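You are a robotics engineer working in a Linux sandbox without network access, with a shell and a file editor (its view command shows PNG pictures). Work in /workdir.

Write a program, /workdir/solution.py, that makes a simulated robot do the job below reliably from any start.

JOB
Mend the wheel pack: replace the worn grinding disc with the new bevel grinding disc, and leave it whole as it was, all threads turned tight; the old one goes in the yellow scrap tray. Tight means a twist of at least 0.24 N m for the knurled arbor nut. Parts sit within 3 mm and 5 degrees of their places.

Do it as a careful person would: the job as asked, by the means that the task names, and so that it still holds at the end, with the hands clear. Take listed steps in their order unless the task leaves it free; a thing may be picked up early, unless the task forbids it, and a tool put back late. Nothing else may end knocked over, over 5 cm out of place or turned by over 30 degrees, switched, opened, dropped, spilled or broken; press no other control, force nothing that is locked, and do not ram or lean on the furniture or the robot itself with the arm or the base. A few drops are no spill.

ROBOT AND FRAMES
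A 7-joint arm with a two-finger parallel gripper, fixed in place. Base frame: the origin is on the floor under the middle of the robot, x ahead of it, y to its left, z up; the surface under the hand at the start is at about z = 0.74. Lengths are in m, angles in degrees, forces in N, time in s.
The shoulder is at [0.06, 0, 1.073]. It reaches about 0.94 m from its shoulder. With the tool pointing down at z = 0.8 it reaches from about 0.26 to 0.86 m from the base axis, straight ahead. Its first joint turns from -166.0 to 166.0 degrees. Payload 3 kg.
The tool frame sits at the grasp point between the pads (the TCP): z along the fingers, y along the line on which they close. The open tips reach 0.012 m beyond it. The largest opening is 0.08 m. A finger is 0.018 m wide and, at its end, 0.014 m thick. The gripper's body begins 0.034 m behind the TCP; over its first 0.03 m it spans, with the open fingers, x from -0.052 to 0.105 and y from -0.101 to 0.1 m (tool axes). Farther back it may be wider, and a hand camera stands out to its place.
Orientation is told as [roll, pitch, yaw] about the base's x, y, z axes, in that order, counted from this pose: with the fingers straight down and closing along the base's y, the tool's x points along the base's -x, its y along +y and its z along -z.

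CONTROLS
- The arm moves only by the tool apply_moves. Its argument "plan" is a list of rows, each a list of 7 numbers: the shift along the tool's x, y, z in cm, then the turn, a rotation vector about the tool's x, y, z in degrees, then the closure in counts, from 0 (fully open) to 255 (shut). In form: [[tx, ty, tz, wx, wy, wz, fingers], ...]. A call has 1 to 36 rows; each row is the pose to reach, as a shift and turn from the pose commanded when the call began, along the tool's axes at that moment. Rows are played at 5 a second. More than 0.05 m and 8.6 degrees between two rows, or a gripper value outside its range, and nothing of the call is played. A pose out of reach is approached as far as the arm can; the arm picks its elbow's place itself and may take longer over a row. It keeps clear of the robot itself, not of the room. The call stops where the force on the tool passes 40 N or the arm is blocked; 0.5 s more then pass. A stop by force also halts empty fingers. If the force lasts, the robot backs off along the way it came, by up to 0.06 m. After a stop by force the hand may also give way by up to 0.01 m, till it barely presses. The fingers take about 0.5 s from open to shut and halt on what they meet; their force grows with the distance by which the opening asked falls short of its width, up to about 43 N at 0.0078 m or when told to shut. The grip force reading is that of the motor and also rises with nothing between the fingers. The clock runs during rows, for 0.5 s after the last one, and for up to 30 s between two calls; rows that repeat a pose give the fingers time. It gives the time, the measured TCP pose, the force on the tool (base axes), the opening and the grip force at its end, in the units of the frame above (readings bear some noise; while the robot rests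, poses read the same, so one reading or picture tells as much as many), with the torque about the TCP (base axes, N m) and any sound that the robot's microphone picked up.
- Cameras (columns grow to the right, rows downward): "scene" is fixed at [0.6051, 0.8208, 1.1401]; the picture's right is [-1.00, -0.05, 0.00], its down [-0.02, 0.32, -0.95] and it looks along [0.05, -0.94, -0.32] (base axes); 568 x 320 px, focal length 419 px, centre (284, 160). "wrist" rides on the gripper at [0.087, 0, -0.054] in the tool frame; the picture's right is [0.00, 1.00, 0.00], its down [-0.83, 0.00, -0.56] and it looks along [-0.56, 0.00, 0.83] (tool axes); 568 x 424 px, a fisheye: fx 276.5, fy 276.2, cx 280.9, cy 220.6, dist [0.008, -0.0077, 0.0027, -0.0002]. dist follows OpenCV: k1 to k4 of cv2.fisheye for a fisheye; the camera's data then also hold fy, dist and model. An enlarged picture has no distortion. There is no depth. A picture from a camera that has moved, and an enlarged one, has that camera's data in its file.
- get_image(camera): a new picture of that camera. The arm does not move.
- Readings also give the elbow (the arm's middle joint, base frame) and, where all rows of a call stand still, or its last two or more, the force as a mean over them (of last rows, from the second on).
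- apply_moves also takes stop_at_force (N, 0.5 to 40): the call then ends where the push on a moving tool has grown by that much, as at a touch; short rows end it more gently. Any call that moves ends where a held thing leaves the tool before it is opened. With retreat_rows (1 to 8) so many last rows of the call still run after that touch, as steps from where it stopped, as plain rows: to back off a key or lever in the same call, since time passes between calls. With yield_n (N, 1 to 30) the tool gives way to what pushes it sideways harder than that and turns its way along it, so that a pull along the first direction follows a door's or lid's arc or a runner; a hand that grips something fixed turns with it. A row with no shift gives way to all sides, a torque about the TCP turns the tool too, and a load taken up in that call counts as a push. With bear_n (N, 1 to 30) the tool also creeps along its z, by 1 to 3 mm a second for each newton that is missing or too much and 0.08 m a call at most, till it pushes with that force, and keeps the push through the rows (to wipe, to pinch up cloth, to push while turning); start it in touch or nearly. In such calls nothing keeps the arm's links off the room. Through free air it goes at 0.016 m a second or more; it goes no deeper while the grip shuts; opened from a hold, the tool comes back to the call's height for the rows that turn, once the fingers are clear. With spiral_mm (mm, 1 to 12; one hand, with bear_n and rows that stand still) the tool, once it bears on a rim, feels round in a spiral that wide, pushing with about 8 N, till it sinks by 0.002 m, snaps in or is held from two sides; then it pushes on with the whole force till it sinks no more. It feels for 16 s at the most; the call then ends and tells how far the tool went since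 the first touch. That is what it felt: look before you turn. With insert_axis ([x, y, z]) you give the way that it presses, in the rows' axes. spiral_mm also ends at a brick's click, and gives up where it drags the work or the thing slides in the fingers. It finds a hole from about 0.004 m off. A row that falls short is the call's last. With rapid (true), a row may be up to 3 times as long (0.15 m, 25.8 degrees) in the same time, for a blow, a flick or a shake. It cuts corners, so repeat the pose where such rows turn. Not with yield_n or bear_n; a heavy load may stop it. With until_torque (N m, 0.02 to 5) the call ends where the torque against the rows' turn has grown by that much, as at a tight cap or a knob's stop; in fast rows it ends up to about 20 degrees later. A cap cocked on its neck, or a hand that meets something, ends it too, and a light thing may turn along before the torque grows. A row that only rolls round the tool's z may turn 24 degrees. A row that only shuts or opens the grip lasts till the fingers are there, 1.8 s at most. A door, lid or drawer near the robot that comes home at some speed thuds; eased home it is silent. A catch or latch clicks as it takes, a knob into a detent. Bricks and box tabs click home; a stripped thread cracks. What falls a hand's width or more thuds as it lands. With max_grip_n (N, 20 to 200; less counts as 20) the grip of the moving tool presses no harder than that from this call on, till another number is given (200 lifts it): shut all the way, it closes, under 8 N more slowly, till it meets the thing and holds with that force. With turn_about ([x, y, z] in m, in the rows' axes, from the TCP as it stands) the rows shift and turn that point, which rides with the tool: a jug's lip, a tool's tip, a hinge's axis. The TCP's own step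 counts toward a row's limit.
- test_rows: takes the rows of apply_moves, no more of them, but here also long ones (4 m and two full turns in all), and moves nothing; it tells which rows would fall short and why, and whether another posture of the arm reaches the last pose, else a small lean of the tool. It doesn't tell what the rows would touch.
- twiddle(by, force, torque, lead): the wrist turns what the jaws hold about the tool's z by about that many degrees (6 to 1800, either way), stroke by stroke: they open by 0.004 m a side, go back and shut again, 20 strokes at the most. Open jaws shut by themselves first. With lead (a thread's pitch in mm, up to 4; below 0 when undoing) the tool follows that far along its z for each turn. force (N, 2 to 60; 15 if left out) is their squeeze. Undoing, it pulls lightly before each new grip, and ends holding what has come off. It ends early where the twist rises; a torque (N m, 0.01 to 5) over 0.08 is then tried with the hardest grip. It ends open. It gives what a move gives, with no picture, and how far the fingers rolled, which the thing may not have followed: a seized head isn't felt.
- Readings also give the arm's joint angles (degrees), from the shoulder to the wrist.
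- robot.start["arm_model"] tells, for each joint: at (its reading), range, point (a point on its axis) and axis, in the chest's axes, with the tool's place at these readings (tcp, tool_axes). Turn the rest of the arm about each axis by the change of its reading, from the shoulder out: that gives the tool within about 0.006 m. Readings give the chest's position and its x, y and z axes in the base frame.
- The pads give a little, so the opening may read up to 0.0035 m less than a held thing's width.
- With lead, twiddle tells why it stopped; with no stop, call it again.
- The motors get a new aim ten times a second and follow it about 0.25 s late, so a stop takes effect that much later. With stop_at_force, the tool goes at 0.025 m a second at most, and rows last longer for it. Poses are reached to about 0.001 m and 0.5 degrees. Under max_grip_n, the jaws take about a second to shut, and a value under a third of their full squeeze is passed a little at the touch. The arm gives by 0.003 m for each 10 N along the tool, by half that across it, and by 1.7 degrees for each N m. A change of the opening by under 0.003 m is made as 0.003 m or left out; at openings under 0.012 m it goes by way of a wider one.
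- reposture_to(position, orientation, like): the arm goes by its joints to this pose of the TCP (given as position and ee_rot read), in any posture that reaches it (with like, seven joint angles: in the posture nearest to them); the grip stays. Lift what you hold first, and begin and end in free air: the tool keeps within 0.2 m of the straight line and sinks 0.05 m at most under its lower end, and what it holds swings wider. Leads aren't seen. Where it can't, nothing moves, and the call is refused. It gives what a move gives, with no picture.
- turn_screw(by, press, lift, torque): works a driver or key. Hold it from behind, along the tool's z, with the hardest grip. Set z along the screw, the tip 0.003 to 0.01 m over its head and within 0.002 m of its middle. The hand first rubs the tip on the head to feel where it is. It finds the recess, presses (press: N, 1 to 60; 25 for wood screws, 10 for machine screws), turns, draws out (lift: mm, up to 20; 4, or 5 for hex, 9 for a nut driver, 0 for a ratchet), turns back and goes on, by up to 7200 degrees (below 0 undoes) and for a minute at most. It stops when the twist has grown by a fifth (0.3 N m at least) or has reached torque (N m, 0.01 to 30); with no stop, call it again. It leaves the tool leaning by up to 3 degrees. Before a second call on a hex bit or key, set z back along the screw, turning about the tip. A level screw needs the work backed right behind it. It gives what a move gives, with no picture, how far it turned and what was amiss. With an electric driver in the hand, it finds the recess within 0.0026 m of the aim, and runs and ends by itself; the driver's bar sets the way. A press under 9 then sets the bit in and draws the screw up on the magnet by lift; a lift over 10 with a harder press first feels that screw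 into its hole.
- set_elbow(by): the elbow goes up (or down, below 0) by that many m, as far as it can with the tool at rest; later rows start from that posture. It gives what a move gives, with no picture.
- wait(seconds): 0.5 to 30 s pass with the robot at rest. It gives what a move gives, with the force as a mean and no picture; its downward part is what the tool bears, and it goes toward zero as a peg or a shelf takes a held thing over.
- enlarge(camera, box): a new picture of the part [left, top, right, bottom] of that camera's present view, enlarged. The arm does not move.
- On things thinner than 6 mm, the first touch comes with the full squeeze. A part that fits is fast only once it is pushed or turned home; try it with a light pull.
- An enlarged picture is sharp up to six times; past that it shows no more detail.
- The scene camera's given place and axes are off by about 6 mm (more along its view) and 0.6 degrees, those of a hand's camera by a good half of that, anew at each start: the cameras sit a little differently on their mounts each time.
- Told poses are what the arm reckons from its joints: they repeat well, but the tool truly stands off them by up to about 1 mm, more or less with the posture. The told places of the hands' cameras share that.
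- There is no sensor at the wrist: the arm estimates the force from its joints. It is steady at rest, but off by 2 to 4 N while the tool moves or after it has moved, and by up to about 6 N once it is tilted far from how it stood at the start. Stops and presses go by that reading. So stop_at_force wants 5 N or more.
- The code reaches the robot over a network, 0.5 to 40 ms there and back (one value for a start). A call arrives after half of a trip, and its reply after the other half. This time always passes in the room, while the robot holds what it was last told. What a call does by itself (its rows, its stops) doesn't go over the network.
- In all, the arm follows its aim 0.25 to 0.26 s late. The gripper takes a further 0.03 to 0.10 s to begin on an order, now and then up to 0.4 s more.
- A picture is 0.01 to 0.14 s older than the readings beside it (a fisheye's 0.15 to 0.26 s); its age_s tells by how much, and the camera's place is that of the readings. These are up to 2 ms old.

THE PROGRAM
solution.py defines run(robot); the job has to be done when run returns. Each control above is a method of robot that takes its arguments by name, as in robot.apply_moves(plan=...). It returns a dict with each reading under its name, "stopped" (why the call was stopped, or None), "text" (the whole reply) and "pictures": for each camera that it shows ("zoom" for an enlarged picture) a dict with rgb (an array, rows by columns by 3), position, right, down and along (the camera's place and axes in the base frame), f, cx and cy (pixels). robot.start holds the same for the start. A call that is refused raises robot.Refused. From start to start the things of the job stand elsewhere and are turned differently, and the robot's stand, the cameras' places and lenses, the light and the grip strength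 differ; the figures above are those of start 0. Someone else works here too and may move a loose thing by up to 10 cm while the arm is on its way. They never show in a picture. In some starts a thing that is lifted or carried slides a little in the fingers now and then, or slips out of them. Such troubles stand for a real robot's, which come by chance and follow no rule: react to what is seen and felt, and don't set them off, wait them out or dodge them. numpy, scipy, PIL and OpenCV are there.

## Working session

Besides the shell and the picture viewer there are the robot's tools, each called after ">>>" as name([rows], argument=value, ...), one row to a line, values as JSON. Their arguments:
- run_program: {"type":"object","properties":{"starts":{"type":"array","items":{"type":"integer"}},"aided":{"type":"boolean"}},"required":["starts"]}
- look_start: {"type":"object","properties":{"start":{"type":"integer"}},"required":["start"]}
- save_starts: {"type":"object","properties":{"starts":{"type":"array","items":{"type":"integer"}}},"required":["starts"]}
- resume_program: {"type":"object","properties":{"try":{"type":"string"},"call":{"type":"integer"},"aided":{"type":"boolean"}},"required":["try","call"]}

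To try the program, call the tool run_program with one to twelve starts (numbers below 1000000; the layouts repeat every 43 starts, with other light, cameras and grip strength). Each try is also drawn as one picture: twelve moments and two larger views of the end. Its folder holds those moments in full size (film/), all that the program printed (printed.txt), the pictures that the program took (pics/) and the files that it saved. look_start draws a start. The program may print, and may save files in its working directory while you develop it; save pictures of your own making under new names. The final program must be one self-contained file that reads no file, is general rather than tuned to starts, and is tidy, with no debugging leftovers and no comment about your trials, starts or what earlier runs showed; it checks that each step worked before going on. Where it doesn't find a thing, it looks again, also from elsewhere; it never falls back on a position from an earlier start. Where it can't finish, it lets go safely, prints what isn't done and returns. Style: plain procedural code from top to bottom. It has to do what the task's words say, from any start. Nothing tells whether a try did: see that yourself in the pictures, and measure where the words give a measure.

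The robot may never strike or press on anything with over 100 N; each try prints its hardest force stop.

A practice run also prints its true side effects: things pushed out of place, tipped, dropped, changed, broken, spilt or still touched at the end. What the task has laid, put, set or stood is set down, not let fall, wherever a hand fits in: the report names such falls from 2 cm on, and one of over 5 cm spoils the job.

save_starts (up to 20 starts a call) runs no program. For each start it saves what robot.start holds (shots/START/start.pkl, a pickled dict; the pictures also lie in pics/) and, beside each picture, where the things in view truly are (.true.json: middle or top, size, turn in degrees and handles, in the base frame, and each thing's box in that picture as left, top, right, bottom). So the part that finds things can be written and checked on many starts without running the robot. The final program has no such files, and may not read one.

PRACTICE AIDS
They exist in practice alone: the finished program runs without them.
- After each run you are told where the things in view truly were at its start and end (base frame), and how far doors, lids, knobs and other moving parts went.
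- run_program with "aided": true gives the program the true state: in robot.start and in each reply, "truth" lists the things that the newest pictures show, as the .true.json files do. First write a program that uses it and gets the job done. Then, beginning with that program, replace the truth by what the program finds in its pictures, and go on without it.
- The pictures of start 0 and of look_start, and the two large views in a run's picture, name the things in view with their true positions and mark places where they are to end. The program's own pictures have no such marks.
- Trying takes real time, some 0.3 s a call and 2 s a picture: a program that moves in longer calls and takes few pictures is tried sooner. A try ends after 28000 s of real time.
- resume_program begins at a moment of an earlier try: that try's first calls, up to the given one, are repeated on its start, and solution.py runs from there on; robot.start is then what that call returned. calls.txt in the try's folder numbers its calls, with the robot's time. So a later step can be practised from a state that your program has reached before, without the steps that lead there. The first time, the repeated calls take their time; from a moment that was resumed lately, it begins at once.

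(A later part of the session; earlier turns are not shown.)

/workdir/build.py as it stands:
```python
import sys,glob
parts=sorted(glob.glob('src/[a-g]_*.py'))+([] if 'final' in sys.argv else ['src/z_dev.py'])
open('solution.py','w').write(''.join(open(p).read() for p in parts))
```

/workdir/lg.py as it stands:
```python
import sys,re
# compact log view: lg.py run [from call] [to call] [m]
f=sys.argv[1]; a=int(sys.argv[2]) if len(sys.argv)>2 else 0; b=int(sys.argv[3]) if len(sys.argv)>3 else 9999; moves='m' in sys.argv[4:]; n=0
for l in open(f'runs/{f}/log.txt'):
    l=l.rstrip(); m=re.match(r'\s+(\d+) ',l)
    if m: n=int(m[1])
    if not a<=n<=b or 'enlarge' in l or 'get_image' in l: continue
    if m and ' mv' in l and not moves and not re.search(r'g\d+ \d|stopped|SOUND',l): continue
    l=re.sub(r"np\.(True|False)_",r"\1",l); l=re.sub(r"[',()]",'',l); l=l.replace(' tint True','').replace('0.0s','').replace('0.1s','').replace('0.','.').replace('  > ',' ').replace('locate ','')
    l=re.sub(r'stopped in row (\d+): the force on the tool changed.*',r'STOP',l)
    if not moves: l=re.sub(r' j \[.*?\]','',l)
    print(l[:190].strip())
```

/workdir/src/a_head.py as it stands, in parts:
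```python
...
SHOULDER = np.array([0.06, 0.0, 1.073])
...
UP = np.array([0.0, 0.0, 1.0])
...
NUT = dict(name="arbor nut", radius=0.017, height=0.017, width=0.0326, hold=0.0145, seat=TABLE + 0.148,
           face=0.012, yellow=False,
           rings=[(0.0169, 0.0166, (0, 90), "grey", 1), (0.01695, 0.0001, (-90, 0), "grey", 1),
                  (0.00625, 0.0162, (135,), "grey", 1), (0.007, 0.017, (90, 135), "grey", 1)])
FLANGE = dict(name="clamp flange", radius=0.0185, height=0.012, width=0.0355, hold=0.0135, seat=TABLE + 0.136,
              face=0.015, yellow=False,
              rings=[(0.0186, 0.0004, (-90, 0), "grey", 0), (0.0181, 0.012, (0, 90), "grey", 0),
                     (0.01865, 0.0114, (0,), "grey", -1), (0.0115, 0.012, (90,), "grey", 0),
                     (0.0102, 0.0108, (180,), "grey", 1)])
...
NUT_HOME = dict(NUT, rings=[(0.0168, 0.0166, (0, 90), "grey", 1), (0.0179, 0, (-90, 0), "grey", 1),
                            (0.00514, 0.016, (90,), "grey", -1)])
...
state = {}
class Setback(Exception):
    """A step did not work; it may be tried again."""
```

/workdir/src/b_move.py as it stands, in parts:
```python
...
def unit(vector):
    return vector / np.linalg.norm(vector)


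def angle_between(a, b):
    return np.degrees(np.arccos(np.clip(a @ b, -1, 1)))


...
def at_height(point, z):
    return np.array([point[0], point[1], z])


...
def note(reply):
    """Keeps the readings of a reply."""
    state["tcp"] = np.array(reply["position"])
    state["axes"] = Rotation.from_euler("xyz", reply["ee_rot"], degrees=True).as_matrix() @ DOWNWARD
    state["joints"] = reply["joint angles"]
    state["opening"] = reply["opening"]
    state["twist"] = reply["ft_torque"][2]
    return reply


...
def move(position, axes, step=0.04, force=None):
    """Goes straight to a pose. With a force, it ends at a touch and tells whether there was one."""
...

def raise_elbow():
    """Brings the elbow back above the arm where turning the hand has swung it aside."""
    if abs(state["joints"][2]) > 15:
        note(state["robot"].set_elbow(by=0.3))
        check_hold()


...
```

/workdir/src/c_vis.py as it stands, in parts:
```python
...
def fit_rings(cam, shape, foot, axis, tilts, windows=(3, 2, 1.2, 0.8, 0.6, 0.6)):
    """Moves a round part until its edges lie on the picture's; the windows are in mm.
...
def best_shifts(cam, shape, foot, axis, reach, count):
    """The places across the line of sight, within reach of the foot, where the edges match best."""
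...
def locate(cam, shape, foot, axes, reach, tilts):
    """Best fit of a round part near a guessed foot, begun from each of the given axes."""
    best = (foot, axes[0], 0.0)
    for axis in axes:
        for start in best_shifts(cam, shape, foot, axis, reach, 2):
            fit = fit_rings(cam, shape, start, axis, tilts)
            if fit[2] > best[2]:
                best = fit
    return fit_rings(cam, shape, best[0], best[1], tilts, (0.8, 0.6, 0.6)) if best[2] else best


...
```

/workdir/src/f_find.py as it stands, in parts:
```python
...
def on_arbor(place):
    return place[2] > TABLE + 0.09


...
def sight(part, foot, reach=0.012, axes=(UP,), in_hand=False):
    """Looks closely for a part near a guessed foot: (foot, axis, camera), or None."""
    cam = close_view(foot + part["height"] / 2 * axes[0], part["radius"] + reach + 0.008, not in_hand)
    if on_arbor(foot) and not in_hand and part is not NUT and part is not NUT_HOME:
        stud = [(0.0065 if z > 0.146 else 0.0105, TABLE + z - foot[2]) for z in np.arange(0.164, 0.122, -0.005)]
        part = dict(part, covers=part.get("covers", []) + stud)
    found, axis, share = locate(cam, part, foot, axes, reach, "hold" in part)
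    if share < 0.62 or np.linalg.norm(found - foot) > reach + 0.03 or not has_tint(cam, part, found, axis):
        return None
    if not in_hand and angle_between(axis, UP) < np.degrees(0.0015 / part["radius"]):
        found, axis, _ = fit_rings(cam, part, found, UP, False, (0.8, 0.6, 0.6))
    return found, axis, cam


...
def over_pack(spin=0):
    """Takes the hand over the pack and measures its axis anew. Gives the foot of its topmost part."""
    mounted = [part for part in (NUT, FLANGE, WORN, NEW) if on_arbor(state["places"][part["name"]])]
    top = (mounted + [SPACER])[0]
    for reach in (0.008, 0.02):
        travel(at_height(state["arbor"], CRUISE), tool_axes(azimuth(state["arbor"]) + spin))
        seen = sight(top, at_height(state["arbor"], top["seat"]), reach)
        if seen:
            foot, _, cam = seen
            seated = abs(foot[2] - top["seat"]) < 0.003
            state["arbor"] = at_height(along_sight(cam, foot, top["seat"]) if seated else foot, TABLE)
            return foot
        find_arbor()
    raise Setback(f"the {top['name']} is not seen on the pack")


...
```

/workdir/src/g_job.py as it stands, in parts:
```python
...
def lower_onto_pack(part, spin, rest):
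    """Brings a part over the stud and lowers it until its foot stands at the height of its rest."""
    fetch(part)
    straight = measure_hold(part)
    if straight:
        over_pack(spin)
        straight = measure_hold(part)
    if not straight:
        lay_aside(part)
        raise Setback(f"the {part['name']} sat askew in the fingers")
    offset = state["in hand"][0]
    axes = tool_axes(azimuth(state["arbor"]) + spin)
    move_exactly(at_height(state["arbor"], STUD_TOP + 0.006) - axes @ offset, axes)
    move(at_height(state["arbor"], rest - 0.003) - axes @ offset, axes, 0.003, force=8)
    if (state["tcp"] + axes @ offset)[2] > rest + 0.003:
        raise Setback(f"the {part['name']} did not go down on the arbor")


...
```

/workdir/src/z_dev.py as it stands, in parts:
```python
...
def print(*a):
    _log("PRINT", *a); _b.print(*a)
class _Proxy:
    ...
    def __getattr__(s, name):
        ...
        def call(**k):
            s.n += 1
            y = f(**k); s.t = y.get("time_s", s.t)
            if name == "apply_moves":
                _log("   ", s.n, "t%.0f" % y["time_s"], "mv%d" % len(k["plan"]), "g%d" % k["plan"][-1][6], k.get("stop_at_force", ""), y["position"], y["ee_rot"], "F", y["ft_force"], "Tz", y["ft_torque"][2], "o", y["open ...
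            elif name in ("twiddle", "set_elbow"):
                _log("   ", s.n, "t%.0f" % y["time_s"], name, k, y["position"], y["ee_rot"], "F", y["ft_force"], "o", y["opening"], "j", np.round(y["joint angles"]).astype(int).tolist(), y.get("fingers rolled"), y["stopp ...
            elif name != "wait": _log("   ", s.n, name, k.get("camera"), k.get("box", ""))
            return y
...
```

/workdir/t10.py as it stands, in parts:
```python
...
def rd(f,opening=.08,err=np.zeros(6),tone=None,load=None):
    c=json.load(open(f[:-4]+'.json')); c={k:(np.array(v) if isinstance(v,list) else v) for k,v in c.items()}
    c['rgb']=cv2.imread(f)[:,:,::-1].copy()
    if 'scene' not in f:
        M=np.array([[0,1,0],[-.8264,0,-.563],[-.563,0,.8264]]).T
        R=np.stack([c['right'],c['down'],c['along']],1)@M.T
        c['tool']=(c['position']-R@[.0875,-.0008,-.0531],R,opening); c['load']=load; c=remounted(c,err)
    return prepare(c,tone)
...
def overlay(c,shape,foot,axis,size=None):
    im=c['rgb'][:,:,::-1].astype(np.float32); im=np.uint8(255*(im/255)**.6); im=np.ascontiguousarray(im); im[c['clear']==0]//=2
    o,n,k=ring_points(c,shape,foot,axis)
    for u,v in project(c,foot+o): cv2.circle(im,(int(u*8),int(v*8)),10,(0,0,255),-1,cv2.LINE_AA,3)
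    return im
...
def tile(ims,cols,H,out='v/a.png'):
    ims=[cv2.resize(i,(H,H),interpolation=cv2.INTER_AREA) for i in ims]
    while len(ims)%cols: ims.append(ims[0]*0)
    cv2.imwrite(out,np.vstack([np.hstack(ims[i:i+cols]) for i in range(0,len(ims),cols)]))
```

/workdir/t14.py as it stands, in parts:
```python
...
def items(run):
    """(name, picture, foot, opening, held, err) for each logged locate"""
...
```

```bash
cd /workdir && sed -n 193,235p runs/015_start0/log.txt | cut -c1-170; cat t10.py t14.py; ls runs/015_start0/pics | sed -n 1,200p | tr '\n' ' ' | cut -c1-1500
```

```text
STEP mount ['clamp flange'] call 152
STEP pick_up ['clamp flange'] call 152
    153 t345 mv1 g100  [0.6177, 0.0141, 0.9448] [0.1, -0.1, 1.0] F [1.5, 1.3, -2.5] Tz -0.15 o 0.049 j [-1, 11, 3, 124, -1, 44, 1]  
    154 t346 mv6 g100  [0.4294, -0.0887, 0.9448] [0.4, 0.0, -13.1] F [0.1, 1.1, -2.2] Tz -0.16 o 0.049 j [-9, -17, -5, 158, -2, 39, 1]  
    156 get_image wrist 
  > likely_spots [[0.424, -0.094, 0.742], [0.444, 0.008, 0.742], [0.688, 0.06, 0.742], [0.62, 0.028, 0.742]] 0.0s
    158 enlarge wrist [226, 99, 314, 187]
  > locate ('clamp flange', [0.4346, -0.0896, 0.7246], 'tilt 12.0 share 0.58', 'tint', True) 0.0s
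  > sight False 0.1s
    159 t350 mv3 g100  [0.4441, 0.0084, 0.9453] [-0.2, 0.2, 1.4] F [-0.4, -0.1, -1.3] Tz -0.02 o 0.049 j [0, -16, 2, 157, 0, 39, 0]  
    161 get_image wrist 
    163 enlarge wrist [234, 103, 322, 191]
  > locate ('clamp flange', [0.4514, 0.014, 0.734], 'tilt 3.4 share 0.51', 'tint', True) 0.0s
  > sight False 0.1s
    164 t354 mv7 g100  [0.6893, 0.0602, 0.9457] [-0.2, -0.1, 5.3] F [1.0, 0.4, -0.4] Tz -0.18 o 0.049 j [2, 22, 4, 108, -2, 50, 2]  
    166 get_image wrist 
    168 enlarge wrist [235, 101, 323, 189]
  > locate ('clamp flange', [0.682, 0.0673, 0.7402], 'tilt 8.6 share 0.01', 'tint', True) 0.0s
  > sight False 0.1s
    169 t358 mv8 g100  [0.4297, -0.089, 1.06] [0.3, -0.3, -13.5] F [2.1, 1.0, -1.5] Tz -0.17 o 0.049 j [-8, -29, -5, 150, -3, 59, 2]  
    171 get_image wrist 
  > likely_spots [[0.426, -0.092, 0.742], [0.446, 0.008, 0.742], [0.606, 0.01, 0.742], [0.61, 0.194, 0.742]] 0.1s
    172 t360 mv3 g100  [0.4287, -0.0925, 0.946] [0.2, 0.1, -13.8] F [-2.4, 1.1, -1.5] Tz -0.13 o 0.049 j [-8, -17, -6, 158, -3, 39, 2]  
    174 get_image wrist 
    176 enlarge wrist [233, 100, 321, 188]
  > locate ('clamp flange', [0.4349, -0.0894, 0.7247], 'tilt 11.7 share 0.62', 'tint', True) 0.0s
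  > sight False 0.1s
    177 t363 mv3 g100  [0.4463, 0.0091, 0.9453] [-0.3, 0.1, 1.0] F [-0.3, 0.5, -1.4] Tz -0.05 o 0.049 j [1, -16, 1, 157, 0, 39, 1]  
    179 get_image wrist 
    181 enlarge wrist [233, 103, 321, 191]
  > locate ('clamp flange', [0.4513, 0.0141, 0.734], 'tilt 2.8 share 0.49', 'tint', True) 0.0s
  > sight False 0.1s
    182 t367 mv4 g100  [0.6065, 0.0097, 0.9452] [-0.1, 0.2, 1.0] F [-1.0, -0.7, -2.0] Tz -0.16 o 0.049 j [1, 9, 0, 126, 0, 44, 0]  
    184 get_image wrist 
    186 enlarge wrist [234, 102, 322, 190]
  > locate ('clamp flange', [0.6168, 0.01, 0.7261], 'tilt 4.8 share 0.21', 'tint', True) 0.0s
  > sight False 0.1s
    187 t372 mv10 g100  [0.3581, -0.2368, 1.0597] [0.1, 0.0, -38.4] F [0.3, 2.4, -1.6] Tz -0.04 o 0.049 j [-22, -30, -16, 149, -9, 60, 7]  
    188 t372 set_elbow {'by': 0.3} [0.3586, -0.2367, 1.0596] [0.1, 0.1, -38.3] F [0.4, 2.4, -1.6] o 0.049 j [-22, -30, -16, 149, -9, 60, 7] None None
    190 get_image wrist 
  > likely_spots [[0.424, -0.092, 0.742], [0.444, 0.008, 0.742], [0.828, -0.03, 0.742], [0.618, 0.016, 0.742]] 0.0s
    191 t375 mv5 g100  [0.4285, -0.093, 0.9451] [-0.3, 0.2, -14.2] F [1.0, 0.8, -0.3] Tz -0.11 o 0.049 j [-7, -17, -8, 158, -4, 39, 3]  
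    193 get_image wrist 
import sys,glob,json,pickle,time,numpy as np,cv2
exec(''.join(open(p).read() for p in sorted(glob.glob('src/[a-g]_*.py'))))
np.set_printoptions(precision=4,suppress=True,linewidth=200)
def rd(f,opening=.08,err=np.zeros(6),tone=None,load=None):
    c=json.load(open(f[:-4]+'.json')); c={k:(np.array(v) if isinstance(v,list) else v) for k,v in c.items()}
    c['rgb']=cv2.imread(f)[:,:,::-1].copy()
    if 'scene' not in f:
        M=np.array([[0,1,0],[-.8264,0,-.563],[-.563,0,.8264]]).T
        R=np.stack([c['right'],c['down'],c['along']],1)@M.T
        c['tool']=(c['position']-R@[.0875,-.0008,-.0531],R,opening); c['load']=load; c=remounted(c,err)
    return prepare(c,tone)
def truths(s):
    th={}
    for c in ('scene','wrist'):
        for t in json.load(open(f'shots/{s%43}/pics/000_{c}.true.json'))['things']: th[t['name']]=t
    return th
def overlay(c,shape,foot,axis,size=None):
    im=c['rgb'][:,:,::-1].astype(np.float32); im=np.uint8(255*(im/255)**.6); im=np.ascontiguousarray(im); im[c['clear']==0]//=2
    o,n,k=ring_points(c,shape,foot,axis)
    for u,v in project(c,foot+o): cv2.circle(im,(int(u*8),int(v*8)),10,(0,0,255),-1,cv2.LINE_AA,3)
    return im
def misses(c,shape,foot,axis,win=1.0):
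    o,n,k=ring_points(c,shape,foot,axis); uv=project(c,foot+o); px=c['f']*.001/np.linalg.norm(foot-c['position']); sh=np.linspace(-1,1,41)*win*px
    st=edge_steps(c,shape,uv,n,k,sh,max(1.2,.2*px)); b=st.argmax(1); ok=st.max(1)>.04
    return ' '.join('%d:%+.2f(%d/%d)'%(j,np.median(sh[b][(k==j)&ok]/px) if ((k==j)&ok).any() else 0,((k==j)&ok&(abs(sh[b]/px)<.3)).sum(),(k==j).sum()) for j in np.unique(k))
def tile(ims,cols,H,out='v/a.png'):
    ims=[cv2.resize(i,(H,H),interpolation=cv2.INTER_AREA) for i in ims]
    while len(ims)%cols: ims.append(ims[0]*0)
    cv2.imwrite(out,np.vstack([np.hstack(ims[i:i+cols]) for i in range(0,len(ims),cols)]))
exec(open('t10.py').read())
import re
def items(run):
    """(name, picture, foot, opening, held, err) for each logged locate"""
    L=open(f'runs/{run}/log.txt').read().split('\n'); zs=sorted(glob.glob(f'runs/{run}/pics/*zoom.png')); k=-1; o=.08; err=np.zeros(6); out=[]; g=0
    for l in L:
        if ' enlarge ' in l: k+=1
        m=re.search(r' o ([\d.]+) ',l)
        if m: o=float(m[1])
        if '> calibrate' in l: err=np.array(eval(l[l.index('('):l.rindex(')')+1])[0])
        if '> locate' in l:
            v=eval(l[l.index('('):l.rindex(')')+1]); out.append(dict(name=v[0],f=zs[k],foot=np.array(v[1]),o=o,err=err,share=float(v[2].split()[-1]),tilt=float(v[2].split()[1])))
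    for it in out:
        c=json.load(open(it['f'][:-4]+'.json')); it['held']=np.linalg.norm(it['foot']-c['position'])<.118 and it['o']<.054 and it['foot'][2]>.76 and it['err'].any()
    return out
if __name__=='__main__':
    ims=[]
    for run in ('014_start0','014_start30'):
        I=[i for i in items(run) if i['err'].any()]
        for name in ('arbor nut','clamp flange'):
            J=[i for i in I if i['name']==name]
            for sel in ([i for i in J if i['foot'][2]<.76][:2],[i for i in J if i['held']][1:2],[i for i in J if not i['held'] and i['foot'][2]>.8][:1]):
                for i in sel:
                    c=rd(i['f'],i['o'],i['err']); u,v=project(c,i['foot']+.008*UP); r=c['f']*.024/np.linalg.norm(i['foot']-c['position'])
                    im=cv2.warpAffine(c['rgb'][:,:,::-1],np.array([[200/r,0,200-u*200/r],[0,200/r,200-v*200/r]]),(400,400),flags=cv2.INTER_CUBIC)
                    ims.append(np.uint8(255*(im/255.)**(.55 if 'nut' in name else 1)))
    tile(ims[:12],4,380)
000_scene.json 000_scene.png 000_wrist.json 000_wrist.png 002_wrist.json 002_wrist.png 005_wrist.json 005_wrist.png 009_wrist.json 009_wrist.png 014_wrist.json 014_wrist.png 016_zoom.json 016_zoom.png 020_zoom.json 020_zoom.png 023_zoom.json 023_zoom.png 027_zoom.json 027_zoom.png 030_zoom.json 030_zoom.png 036_zoom.json 036_zoom.png 065_wrist.json 065_wrist.png 067_zoom.json 067_zoom.png 078_zoom.json 078_zoom.png 083_zoom.json 083_zoom.png 092_wrist.json 092_wrist.png 094_zoom.json 094_zoom.png 102_zoom.json 102_zoom.png 108_zoom.json 108_zoom.png 117_wrist.json 117_wrist.png 119_zoom.json 119_zoom.png 127_zoom.json 127_zoom.png 133_wrist.json 133_wrist.png 135_zoom.json 135_zoom.png 139_zoom.json 139_zoom.png 146_zoom.json 146_zoom.png 151_zoom.json 151_zoom.png 153_zoom.json 153_zoom.png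 159_zoom.json 159_zoom.png 161_zoom.json 161_zoom.png 163_zoom.json 163_zoom.png 171_zoom.json 171_zoom.png 175_wrist.json 175_wrist.png 177_zoom.json 177_zoom.png 180_wrist.json 180_wrist.png 182_zoom.json 182_zoom.png 185_wrist.json 185_wrist.png 187_zoom.json 187_zoom.png 191_wrist.json 191_wrist.png 194_wrist.json 194_wrist.png 196_zoom.json 196_zoom.png 199_wrist.json 199_wrist.png 201_zoom.json 201_zoom.png 204_wrist.json 204_wrist.png 206_zoom.json 206_zoom.png 210_wrist.json 210_wrist.png 213_wrist.json 213_wrist.png 215_zoom.json 215_zoom.png 219_wrist.json 219_wrist.png 221_zoom.json 221_zoom.png 224_wrist.json 224_wrist.png 226_zoom.json 226_zoom.png 229_wrist.json 229_wrist.pn
```

```bash
cd /workdir && cat > t17.py <<'E'
exec(open('t14.py').read().split("if __name__")[0])
I=items('015_start0')
J=[i for i in I if i['name']=='clamp flange' and np.hypot(i['foot'][0]-.428,i['foot'][1]+.0875)<.02]
print(len(J),[round(i['share'],2) for i in J])
ims=[]
for i in J[:2]:
    c=rd(i['f'],i['o'],i['err'])
    for g in ([.424,-.094,.742],[.428,-.0875,.74]):
        g=np.array(g)
        S=best_shifts(c,FLANGE,g,UP,.016,5)
        for s in S:
            f=fit_rings(c,FLANGE,s,UP,True); f2=fit_rings(c,FLANGE,s,UP,False); f3=fit_rings(c,FLANGE,f2[0],UP,True,(1.2,.8,.6,.6))
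            print(s,'->',f[0],'%.1f %.2f'%(angle_between(f[1],UP),f[2]),'| notilt',f2[0],'%.2f'%f2[2],'|',f3[0],'%.1f %.2f'%(angle_between(f3[1],UP),f3[2]))
        print()
    f=locate(c,FLANGE,np.array([.424,-.094,.742]),[UP],.016,True)
    ims+=[overlay(c,FLANGE,f[0],f[1]),overlay(c,FLANGE,np.array([.4279,-.0875,.74]),UP)]
tile(ims,4,400)
E
python t17.py
```

```text
21 [0.96, 0.58, 0.62, 0.57, 0.6, 0.63, 0.61, 0.61, 0.63, 0.66, 0.59, 0.6, 0.63, 0.58, 0.61, 0.54, 0.58, 0.6, 0.6, 0.58, 0.71]
[ 0.4263 -0.0863  0.7417] -> [ 0.4278 -0.0874  0.7397] 0.2 0.96 | notilt [ 0.4279 -0.0874  0.7396] 0.96 | [ 0.4278 -0.0874  0.7397] 0.2 0.96
[ 0.4209 -0.0836  0.7377] -> [ 0.4225 -0.0855  0.7341] 5.7 0.23 | notilt [ 0.425  -0.0852  0.7325] 0.22 | [ 0.4247 -0.0854  0.7325] 1.1 0.21
[ 0.4204 -0.0857  0.7378] -> [ 0.4268 -0.0884  0.7285] 2.9 0.20 | notilt [ 0.4275 -0.0879  0.7272] 0.22 | [ 0.4302 -0.088   0.7241] 3.5 0.25
[ 0.4209 -0.0925  0.7397] -> [ 0.4248 -0.0937  0.7346] 4.2 0.19 | notilt [ 0.4257 -0.0936  0.7332] 0.22 | [ 0.4256 -0.0933  0.7335] 1.8 0.25
[ 0.4245 -0.079   0.7389] -> [ 0.4275 -0.0804  0.7351] 4.1 0.14 | notilt [ 0.4275 -0.0812  0.7344] 0.17 | [ 0.4275 -0.0809  0.7348] 2.8 0.18

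[ 0.4279 -0.0876  0.74  ] -> [ 0.4278 -0.0874  0.7397] 0.2 0.96 | notilt [ 0.4279 -0.0874  0.7396] 0.96 | [ 0.4278 -0.0874  0.7397] 0.2 0.96
[ 0.4215 -0.0869  0.7356] -> [ 0.4257 -0.0872  0.7299] 4.2 0.23 | notilt [ 0.4257 -0.088   0.7302] 0.18 | [ 0.4246 -0.0874  0.7315] 3.0 0.19
[ 0.4221 -0.0931  0.737 ] -> [ 0.4252 -0.0935  0.7335] 1.4 0.21 | notilt [ 0.4253 -0.0933  0.733 ] 0.20 | [ 0.4264 -0.0938  0.7324] 2.3 0.20
[ 0.432  -0.0885  0.7428] -> [ 0.4292 -0.0878  0.7455] 7.5 0.26 | notilt [ 0.4327 -0.0885  0.7418] 0.21 | [ 0.4294 -0.088   0.7453] 7.2 0.26
[ 0.4262 -0.0795  0.7374] -> [ 0.4267 -0.08    0.7365] 4.7 0.16 | notilt [ 0.4283 -0.081   0.7337] 0.16 | [ 0.429  -0.0816  0.7327] 2.0 0.17

[ 0.4266 -0.0864  0.742 ] -> [ 0.4342 -0.089   0.7249] 11.0 0.60 | notilt [ 0.4274 -0.087   0.7391] 0.91 | [ 0.4274 -0.087   0.7392] 0.3 0.92
[ 0.4232 -0.0934  0.7417] -> [ 0.4249 -0.0923  0.7384] 7.3 0.26 | notilt [ 0.4246 -0.0938  0.7362] 0.24 | [ 0.4249 -0.0937  0.736 ] 1.3 0.25
[ 0.4199 -0.0831  0.7397] -> [ 0.419  -0.0825  0.7407] 6.9 0.17 | notilt [ 0.4227 -0.0843  0.731 ] 0.17 | [ 0.4218 -0.084   0.7329] 1.7 0.16
[ 0.4313 -0.0953  0.7443] -> [ 0.432  -0.0956  0.7391] 8.4 0.27 | notilt [ 0.4321 -0.0953  0.7417] 0.21 | [ 0.4319 -0.0954  0.7405] 4.3 0.22
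[ 0.4226 -0.0795  0.7401] -> [ 0.4245 -0.0798  0.7346] 6.3 0.15 | notilt [ 0.4259 -0.0809  0.7295] 0.17 | [ 0.4257 -0.0809  0.7303] 1.1 0.16

[ 0.4272 -0.0869  0.7397] -> [ 0.4342 -0.0882  0.7254] 12.0 0.64 | notilt [ 0.4274 -0.087   0.7391] 0.91 | [ 0.4274 -0.087   0.7392] 0.3 0.92
[ 0.4239 -0.094   0.7392] -> [ 0.4252 -0.0933  0.7361] 3.4 0.23 | notilt [ 0.4251 -0.0941  0.7342] 0.22 | [ 0.4252 -0.0941  0.7336] 0.5 0.21
[ 0.4206 -0.0829  0.7373] -> [ 0.4197 -0.0831  0.7383] 5.1 0.17 | notilt [ 0.4229 -0.0842  0.7305] 0.17 | [ 0.4224 -0.0841  0.7316] 0.6 0.17
[ 0.4266 -0.0786  0.7389] -> [ 0.4287 -0.0801  0.7303] 1.7 0.18 | notilt [ 0.4284 -0.0797  0.7307] 0.19 | [ 0.4285 -0.08    0.7305] 1.2 0.19
[ 0.4246 -0.0793  0.7383] -> [ 0.4281 -0.0805  0.7288] 2.3 0.20 | notilt [ 0.4277 -0.0799  0.7301] 0.16 | [ 0.4278 -0.08    0.7303] 0.7 0.18
```

View /workdir/v/a.png

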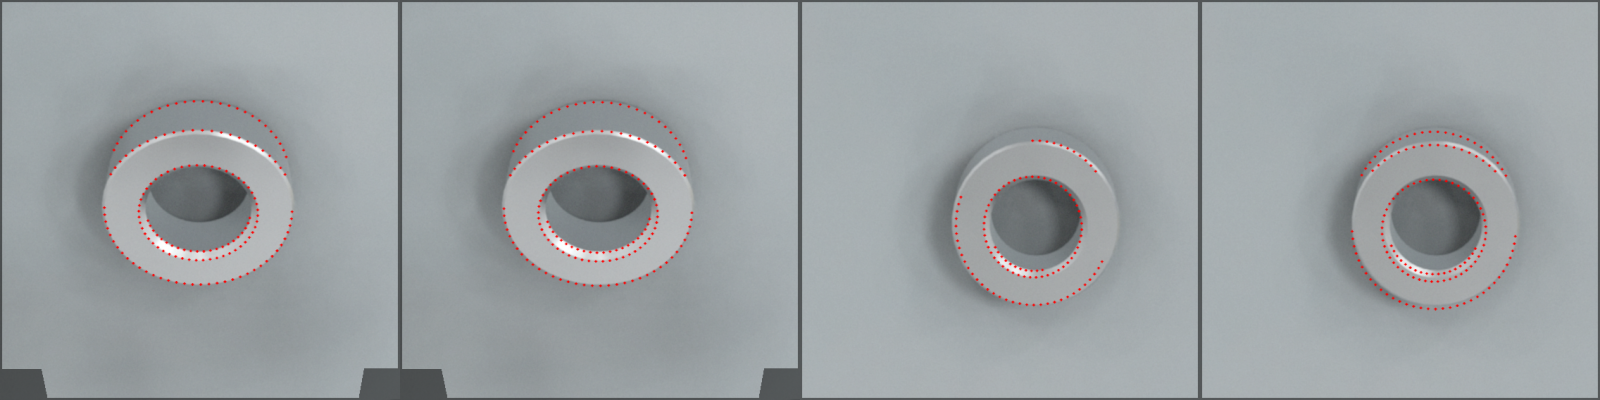

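```bash
cd /workdir && python - <<'E'
import re
def sub(f,a,b):
    s=open(f).read(); assert s.count(a)==1,(f,a,s.count(a)); open(f,'w').write(s.replace(a,b))
sub('src/c_vis.py','''            fit = fit_rings(cam, shape, start, axis, tilts)
            if fit[2] > best[2]:
                best = fit
''','''            fits = [best, fit_rings(cam, shape, start, axis, False)]
            if tilts:
                fits.append(fit_rings(cam, shape, fits[1][0], axis, True, (1.5, 1.0, 0.8, 0.6, 0.6)))
                fits.append(fit_rings(cam, shape, start, axis, True))
            best = max(fits, key=lambda fit: fit[2])
''')
sub('src/b_move.py' if 'def raise_elbow' in open('src/b_move.py').read() else 'src/a_head.py','''    if abs(state["joints"][2]) > 15:
''','''    left = unit(np.cross(UP, state["tcp"] - SHOULDER))
    if abs((state["elbow"] - SHOULDER) @ left) > 0.05:
''')
sub('src/b_move.py','''    state["opening"] = reply["opening"]
''','''    state["elbow"] = np.array(reply["elbow"])
    state["opening"] = reply["opening"]
''')
sub('src/g_job.py','''    move(at_height(state["arbor"], rest - 0.003) - axes @ offset, axes, 0.003, force=8)
    if (state["tcp"] + axes @ offset)[2] > rest + 0.003:
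        raise Setback(f"the {part['name']} did not go down on the arbor")
''','''    for _ in range(4):
        before = state["tcp"][2]
        move(at_height(state["arbor"], rest - 0.003) - axes @ offset, axes, 0.003, force=8)
        if (state["tcp"] + axes @ offset)[2] < rest + 0.003:
            return
        if before - state["tcp"][2] < 0.001:
            break
    raise Setback(f"the {part['name']} did not go down on the arbor")
''')
s=open('src/z_dev.py').read()
s=s.replace('''"j", np.round(y["joint angles"]).astype(int).tolist(),''','''"j", np.round(y["joint angles"]).astype(int).tolist(), "e%.2f" % ((np.array(y["elbow"]) - SHOULDER) @ unit(np.cross(UP, np.array(y["position"]) - SHOULDER))),''')
open('src/z_dev.py','w').write(s)
E
python build.py; python -c "import solution"; python t17.py | head -1
```

```text
21 [0.96, 0.58, 0.62, 0.57, 0.6, 0.63, 0.61, 0.61, 0.63, 0.66, 0.59, 0.6, 0.63, 0.58, 0.61, 0.54, 0.58, 0.6, 0.6, 0.58, 0.71]
```

>>> run_program(starts=[0])

```text
start 0: the program ran to its end; ended at 574 s after 236 calls; force stops 0; side effects: none; picture: runs/016_start0/film.png
truly, at the start (base frame, m): grinding arbor middle [0.619, 0.014, 0.822], turned -79.0 degrees; blue spacer middle [0.619, 0.014, 0.792], turned -79.0 degrees; flat grinding disc middle [0.619, 0.014, 0.804], turned -79.0 degrees; red spacer middle [0.619, 0.014, 0.817], turned -79.0 degrees; conical grinding disc middle [0.619, 0.014, 0.834], turned -79.0 degrees; purple spacer middle [0.619, 0.014, 0.853], turned -79.0 degrees; bevel grinding disc middle [0.755, -0.247, 0.759], turned 98.0 degrees; clamp flange middle [0.619, 0.014, 0.882], turned -79.0 degrees; knurled arbor nut middle [0.619, 0.014, 0.896], turned -79.0 degrees; worn grinding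 disc middle [0.619, 0.014, 0.869], turned -79.0 degrees; yellow scrap tray top [0.613, 0.195, 0.744], turned -117.0 degrees
truly, at the end (base frame, m): grinding arbor middle [0.619, 0.014, 0.822], turned -79.0 degrees; blue spacer middle [0.619, 0.014, 0.792], turned -80.0 degrees; flat grinding disc middle [0.619, 0.014, 0.804], turned -80.0 degrees; red spacer middle [0.619, 0.014, 0.817], turned -81.0 degrees; conical grinding disc middle [0.619, 0.014, 0.834], turned -81.0 degrees; purple spacer middle [0.619, 0.014, 0.853], turned -81.0 degrees; bevel grinding disc middle [0.619, 0.014, 0.869], turned 126.0 degrees; clamp flange middle [0.619, 0.014, 0.882], turned -81.0 degrees; knurled arbor nut middle [0.619, 0.014, 0.896], turned 110.0 degrees; worn grinding disc middle [0.612, 0.193, 0.751], turned -71.0 degrees; yellow scrap tray top [0.613, 0.195, 0.744], turned -117.0 degrees; scrap tray middle [0.613, 0.195, 0.754], turned -117.0 degrees
The nut is tight: 0.48 N m.
The wheel pack is mended.
sim time 573.9 calls 236
```

```bash
cd /workdir && grep -n "STEP\|PRINT" runs/016_start0/log.txt | cut -c1-120 | tail -8; N=$(grep "STEP screw_on" runs/016_start0/log.txt | awk '{print $NF}'); python lg.py 016_start0 $N 999 m | cut -c1-175
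```

```text
171:STEP mount ['clamp flange'] call 138
172:STEP pick_up ['clamp flange'] call 138
210:STEP screw_on [] call 167
211:STEP pick_up ['arbor nut'] call 167
258:STEP tighten [] call 205
279:PRINT The nut is tight: 0.48 N m.
280:STEP check_result [] call 224
295:PRINT The wheel pack is mended.
clamp flange [.6183 .0134 .8764] tilt .4 share .86
over_pack [.6186 .0133 .8761] [.6186 .0133 .74]
STEP screw_on [] call 167
STEP pick_up [arbor nut] call 167
168 t363 mv1 g109  [.619 .0131 .9448] [-.2 .2 1.4] F [-.1 .3 -1.7] Tz -.05 o .0445 j [2 11 0 124 0 45 0] e.00
169 t364 mv5 g109  [.4475 .0136 .9442] [.3 -.1 1.9] F [2.0 .9 -1.5] Tz -.07 o .0445 j [2 -16 0 157 1 38 0] e.00
likely_spots [[.444 .012 .742] [.62 .02 .742] [.548 .014 .742] [.614 .196 .742]]
arbor nut [.447 .0136 .7406] tilt 1.2 share .77
match_sides .161 [[.2651 .1516] 9.0 .2772] .4s
plan_grip [.4471 .0136 .7544] spin 0 lean 0
174 t368 mv5 g109  [.4472 .0136 .8143] [-.1 -.2 1.9] F [.7 .2 -.8] Tz -.02 o .0445 j [2 8 0 158 -1 14 1] e-.00
arbor nut [.4476 .0134 .74] tilt .8 share .97
177 t370 mv2 g109  [.4475 .0135 .779] [-.2 .3 2.4] F [.7 .8 -1.5] Tz -.1 o .0445 j [2 16 0 156 -1 8 0] e-.00
178 t372 mv7 g109 7 [.4482 .0133 .7548] [.2 .0 2.0] F [.2 1.4 -.9] Tz -.08 o .0445 j [1 21 1 155 0 4 0] e-.00
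179 t373 mv1 g255  [.4481 .0133 .7546] [.2 .1 2.0] F [.6 1.3 -1.0] Tz -.11 o .033 j [1 21 1 155 0 4 0] e-.00
180 t374 mv4 g255  [.4468 .0134 .8049] [.2 -.1 2.0] F [.6 1.1 -3.6] Tz -.04 o .033 j [1 10 1 158 0 12 0] e-.00
arbor nut [.4472 .0128 .7904] tilt .2 share .96
sight [-.2 -.5 14.2] [.1 .2] .2s
measure_hold [.0 .0 14.3] [-.0 -.0] True .2s
183 t377 mv5 g255  [.4459 .0134 .9444] [.2 .0 2.0] F [-.3 1.3 -3.6] Tz -.04 o .033 j [1 -16 1 157 1 39 -1] e.00
184 t382 mv22 g255  [.604 .0135 .9453] [-.1 .1 166.1] F [-1.6 1.6 -1.9] Tz -.03 o .033 j [5 9 -4 127 1 44 -165] e.00
185 t383 mv2 g255  [.6192 .0132 .9458] [.3 .1 -178.7] F [.3 2.3 -3.0] Tz -.03 o .033 j [4 11 -2 124 0 45 -180] e.00
clamp flange [.6185 .0129 .8759] tilt .1 share .96
over_pack [.6185 .013 .8759] [.6186 .013 .74]
arbor nut [.6176 .0123 .9311] tilt .2 share .72
sight [-1.5 .9 14.4] [-.1 .2] .2s
measure_hold [.0 .0 13.4] [-.0 -.0] True .2s
190 t386 mv2 g255  [.6179 .0131 .924] [-.2 .1 -178.8] F [.6 2.0 -2.0] Tz -.14 o .033 j [3 13 -2 125 1 42 -181] e.00
191 t387 mv1 g255  [.6194 .0132 .9236] [.3 .1 -178.8] F [.3 2.0 -2.3] Tz -.13 o .033 j [4 13 -2 125 0 42 -180] e.00
192 t388 mv5 g255 8 [.6192 .0141 .9128] [-.1 .1 -178.7] F [1.6 3.5 .6] Tz -.01 o .033 j [3 14 -2 125 1 40 -180] e.00 STOP
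193 t391 mv8 g255  [.6192 .014 .9125] [-.1 .0 121.4] F [1.5 4.1 3.9] Tz -.14 o .033 j [10 15 -8 125 3 40 -122] e.01
194 t433 twiddle {by: 720 force: 20 lead: 1.75 torque: .3} [.619 .0146 .9086] [.0 .4 -58.4] F [-.9 1.2 -.9] o .0509 j [31 17 -30 125 14 41 50] e.04 72.0 None
195 t438 mv22 g100  [.6189 .0133 .9088] [.3 .3 10.3] F [.1 .3 -2.7] Tz -.13 o .048 j [8 15 -6 125 2 40 -100] e.01
196 t440 mv5 g100  [.6189 .0129 .9087] [-.3 -.2 136.6] F [-.4 .3 -1.9] Tz -.11 o .048 j [2 15 -1 125 1 40 -136] e.00
197 t483 twiddle {by: 720 force: 20 lead: 1.75 torque: .3} [.6191 .0141 .9044] [.4 .3 -44.2] F [-.3 1.2 -2.3] o .0518 j [23 17 -22 125 10 40 38] e.03 72.0 None
198 t488 mv22 g100  [.6188 .0123 .9046] [-.2 -.1 114.8] F [1.0 1.7 -1.5] Tz -.09 o .0486 j [0 15 1 125 0 39 -114] e-.00
199 t489 mv3 g100  [.6188 .0126 .9046] [-.2 -.1 136.5] F [-.1 1.4 -1.3] Tz -.17 o .0486 j [-2 15 4 125 -1 39 -134] e-.01
200 t541 twiddle {by: 720 force: 20 lead: 1.75 torque: .3} [.6194 .0143 .9006] [.0 .5 35.9] F [.9 -.4 -.9] o .0518 j [14 16 -12 125 5 40 -38] e.02 678.0 the twist at the wrist
201 t542 mv1 g106  [.6194 .0143 .9006] [.0 .5 35.9] F [.9 -.5 -1.0] Tz -.12 o .047 j [14 16 -12 125 5 40 -38] e.02
202 t543 mv2 g106  [.6188 .0146 .945] [.0 .4 35.9] F [.8 .9 -2.7] Tz -.17 o .047 j [14 12 -13 124 3 45 -37] e.01
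203 t544 mv2 g106  [.6193 .0127 .945] [.0 .0 46.5] F [-1.1 .5 -1.5] Tz -.12 o .047 j [13 12 -12 124 3 45 -48] e.01
arbor nut [.6159 .0106 .8915] tilt 3.3 share .73
over_pack [.6168 .0117 .8902] [.618 .0129 .74]
STEP tighten [] call 205
206 t546 mv1 g106  [.6193 .0126 .9449] [.0 .0 46.3] F [-1.0 .6 -1.5] Tz -.12 o .047 j [13 12 -12 124 3 45 -47] e.01
207 t548 mv9 g106  [.618 .0131 .9447] [.1 .2 111.5] F [.2 .9 -1.2] Tz -.12 o .047 j [6 11 -5 124 1 45 -111] e.00
arbor nut [.6202 .0083 .8953] tilt 1.1 share .69
over_pack [.6201 .0082 .8952] [.6201 .0082 .74]
210 t550 mv1 g106  [.6201 .0078 .9285] [-.1 -.3 11.8] F [1.1 1.1 -1.5] Tz -.13 o .047 j [5 13 -4 124 2 43 -112] e.00
211 t550 mv1 g106  [.6196 .0082 .9269] [.1 .2 11.8] F [.6 .9 -1.1] Tz -.09 o .047 j [6 13 -5 124 1 42 -111] e.01
212 t552 mv7 g106 7 [.6199 .008 .9022] [.1 .2 11.8] F [.1 .9 -.8] Tz -.09 o .047 j [5 16 -4 125 2 39 -111] e.01
213 t553 mv1 g106  [.6199 .0082 .9023] [.0 -.2 108.9] F [.8 .9 -1.1] Tz -.11 o .047 j [5 16 -4 125 2 39 -110] e.01
214 t554 mv1 g106  [.6199 .0081 .9023] [.0 -.2 107.0] F [.4 1.3 -.7] Tz -.09 o .047 j [6 16 -5 125 2 39 -108] e.01
215 t554 mv1 g106  [.6199 .0081 .9023] [.0 -.2 104.7] F [-.2 1.3 .0] Tz -.09 o .047 j [6 16 -5 125 2 39 -106] e.01
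216 t555 mv1 g106  [.6199 .0081 .9023] [.0 -.2 102.8] F [-.7 .3 -.4] Tz -.09 o .047 j [6 16 -5 125 2 39 -104] e.01
217 t556 mv1 g106  [.6199 .0081 .9023] [.0 -.2 101.0] F [-.8 .1 -.4] Tz -.09 o .047 j [6 16 -5 125 3 39 -102] e.01
218 t557 mv1 g255  [.6201 .0081 .9023] [.0 -.2 10.8] F [-.4 .1 -.7] Tz -.19 o .0326 j [6 16 -5 125 3 39 -102] e.01
219 t558 mv1 g255  [.6201 .0078 .9023] [.0 -.2 99.4] F [-2.4 -.6 1.3] Tz .03 o .0326 j [6 16 -6 125 3 39 -100] e.01
220 t559 mv1 g255  [.6199 .0082 .9023] [.0 -.1 97.7] F [-1.6 .2 -.9] Tz .27 o .0326 j [7 16 -6 125 3 39 -99] e.01
221 t559 mv1 g255  [.6197 .0081 .9023] [.0 -.1 96.0] F [-1.7 -.8 1.0] Tz .4 o .0326 j [7 16 -6 125 3 39 -97] e.01
222 t560 mv1 g255  [.6196 .0078 .9022] [.1 -.1 94.0] F [-2.3 -1.3 -1.5] Tz .39 o .0326 j [7 16 -6 125 3 39 -95] e.01
223 t561 mv1 g106  [.6206 .0077 .9026] [.1 -.1 92.8] F [-.4 .0 -2.1] Tz -.07 o .0464 j [7 16 -6 125 3 39 -94] e.01
224 t562 mv3 g106  [.6202 .0081 .9448] [.1 -.1 92.8] F [-.5 1.5 -1.0] Tz -.11 o .0464 j [7 12 -6 124 2 45 -93] e.01
PRINT The nut is tight: .48 N m.
STEP check_result [] call 224
225 t565 mv13 g106  [.6202 .0087 .9455] [.1 .0 .8] F [-.3 1.4 -3.1] Tz -.16 o .0464 j [15 12 -14 124 4 45 -3] e.01
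arbor nut [.6152 .0133 .8904] tilt 2.8 share .75
over_pack [.6163 .0135 .8894] [.6173 .0136 .74]
228 t568 mv5 g106  [.5935 .1873 .9794] [-.3 -.1 19.1] F [-1.6 .2 -2.4] Tz -.13 o .0464 j [24 9 -5 121 1 50 0] e.00
match_sides .12 [[.6119 .1935] 63.0 .8673] .2s
match_sides .12 [[.6119 .1935] 63.0 .8659]
231 t570 mv1 g106  [.6117 .1944 .9451] [-.2 -.1 19.5] F [-1.5 1.2 -.9] Tz -.14 o .0464 j [27 15 -8 118 3 46 -2] e.01
likely_spots [[.61 .193 .742] [.622 .007 .742] [.64 -.055 .742] [.842 -.023 .742]]
worn disc [.6107 .1935 .7446] tilt .2 share .91
236 t574 mv8 g106  [.4397 .0085 1.0797] [.5 .2 1.6] F [.7 1.4 -2.7] Tz -.06 o .0464 j [16 -31 -14 147 -7 64 6] e-.04
PRINT The wheel pack is mended.
```

```bash
cd /workdir; python lg.py 016_start0 20 62 m | cut -c1-230 | grep -v "^[0-9]* t[0-9]* mv" 
```

```text
arbor nut [.6192 .0108 .8891] tilt .7 share .91
arbor nut [.6153 .0131 .8892] tilt .3 share .99
calibrate [-2.0 1.7 1.3 -.3 .1 -.2] [.6183 .0137 .74]
match_sides .4 [[.8997 .1084] -4.5902 .8128] .4s
map_leaflet {leaflet: [.987 .101 .872]} .4s
match_sides .161 [[.7343 -.2479] 65.5 .9086] .8s
likely_spots [[.762 -.252 .742]] .2s
match_sides .12 [[.6083 .1908] 63.5 .756] .7s
STEP lay_aside [arbor nut] call 25
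STEP take_off [arbor nut] call 25
arbor nut [.6162 .0162 .8908] tilt 3.1 share .80
over_pack [.6171 .0153 .8897] [.618 .0144 .74]
33 t84 twiddle {by: -720 force: 30 lead: -1.75 torque: 1.0} [.6196 .0139 .9071] [.1 .3 136.8] F [.5 .2 -1.9] o .0515 j [-13 16 14 125 -6 40 -131] e-.02 -72.0 None
36 t143 twiddle {by: -720 force: 30 lead: -1.75 torque: 1.0} [.6194 .014 .9111] [.2 -.5 136.8] F [-.1 1.9 -2.2] o .0512 j [-16 16 17 124 -7 41 -131] e-.02 -72.0 None
39 t202 twiddle {by: -720 force: 30 lead: -1.75 torque: 1.0} [.6193 .0139 .9148] [.0 -.6 136.7] F [.4 .4 -2.6] o .0512 j [-30 17 32 124 -13 42 -127] e-.05 -72.0 None
42 t218 twiddle {by: -720 force: 30 lead: -1.75 torque: 1.0} [.6198 .0151 .921] [.1 -.2 -133.5] F [.4 2.0 -2.1] o .0333 j [-47 21 49 124 -23 45 -209] e-.08 -27.0 it has come off its thre
48 t230 set_elbow {by: .3} [.4581 .0107 1.0206] [.0 .2 1.1] F [-.5 .8 -1.9] o .033 j [-30 -26 31 149 16 54 -12] e.07 None None
arbor nut [.4584 .0102 1.0043] tilt .4 share .99
sight [-.3 -.5 16.1] [-.1 .4] .2s
measure_hold [.0 .0 15.8] [-.0 -.0] True .2s
plan_release [.448 .0144 .7568] spin 0 lean 0
54 t234 set_elbow {by: .3} [.4477 .0144 .9449] [.1 -.2 2.0] F [1.4 -.5 -2.1] o .033 j [-1 -16 4 157 2 38 -1] e.01 None None
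arbor nut [.4478 .0137 .7399] tilt .6 share .97
STEP lay_aside [clamp flange] call 61
STEP take_off [clamp flange] call 61
```

```bash
cd /workdir && cat > ed.py <<'E'
def sub(f,a,b):
    s=open('src/'+f).read(); assert s.count(a)==1,(f,a,s.count(a)); open('src/'+f,'w').write(s.replace(a,b))
E
python - <<'E'
from ed import sub
sub('f_find.py','''    if on_arbor(foot) and not in_hand and part is not NUT and part is not NUT_HOME:
''','''    mounted = on_arbor(foot) and not in_hand
    if mounted and part["seat"] < NUT["seat"]:
''')
sub('f_find.py','''locate(cam, part, foot, axes, reach, "hold" in part)''','''locate(cam, part, foot, axes, reach, not mounted)''')
sub('f_find.py','''        seen = sight(top, at_height(state["arbor"], top["seat"]), reach)
''','''        seat = at_height(state["arbor"], top["seat"])
        seen = top is NUT and sight(NUT_HOME, seat, reach) or sight(top, seat, reach)
''')
E
python build.py; python -c "import solution"
```

```text
(no output)
```

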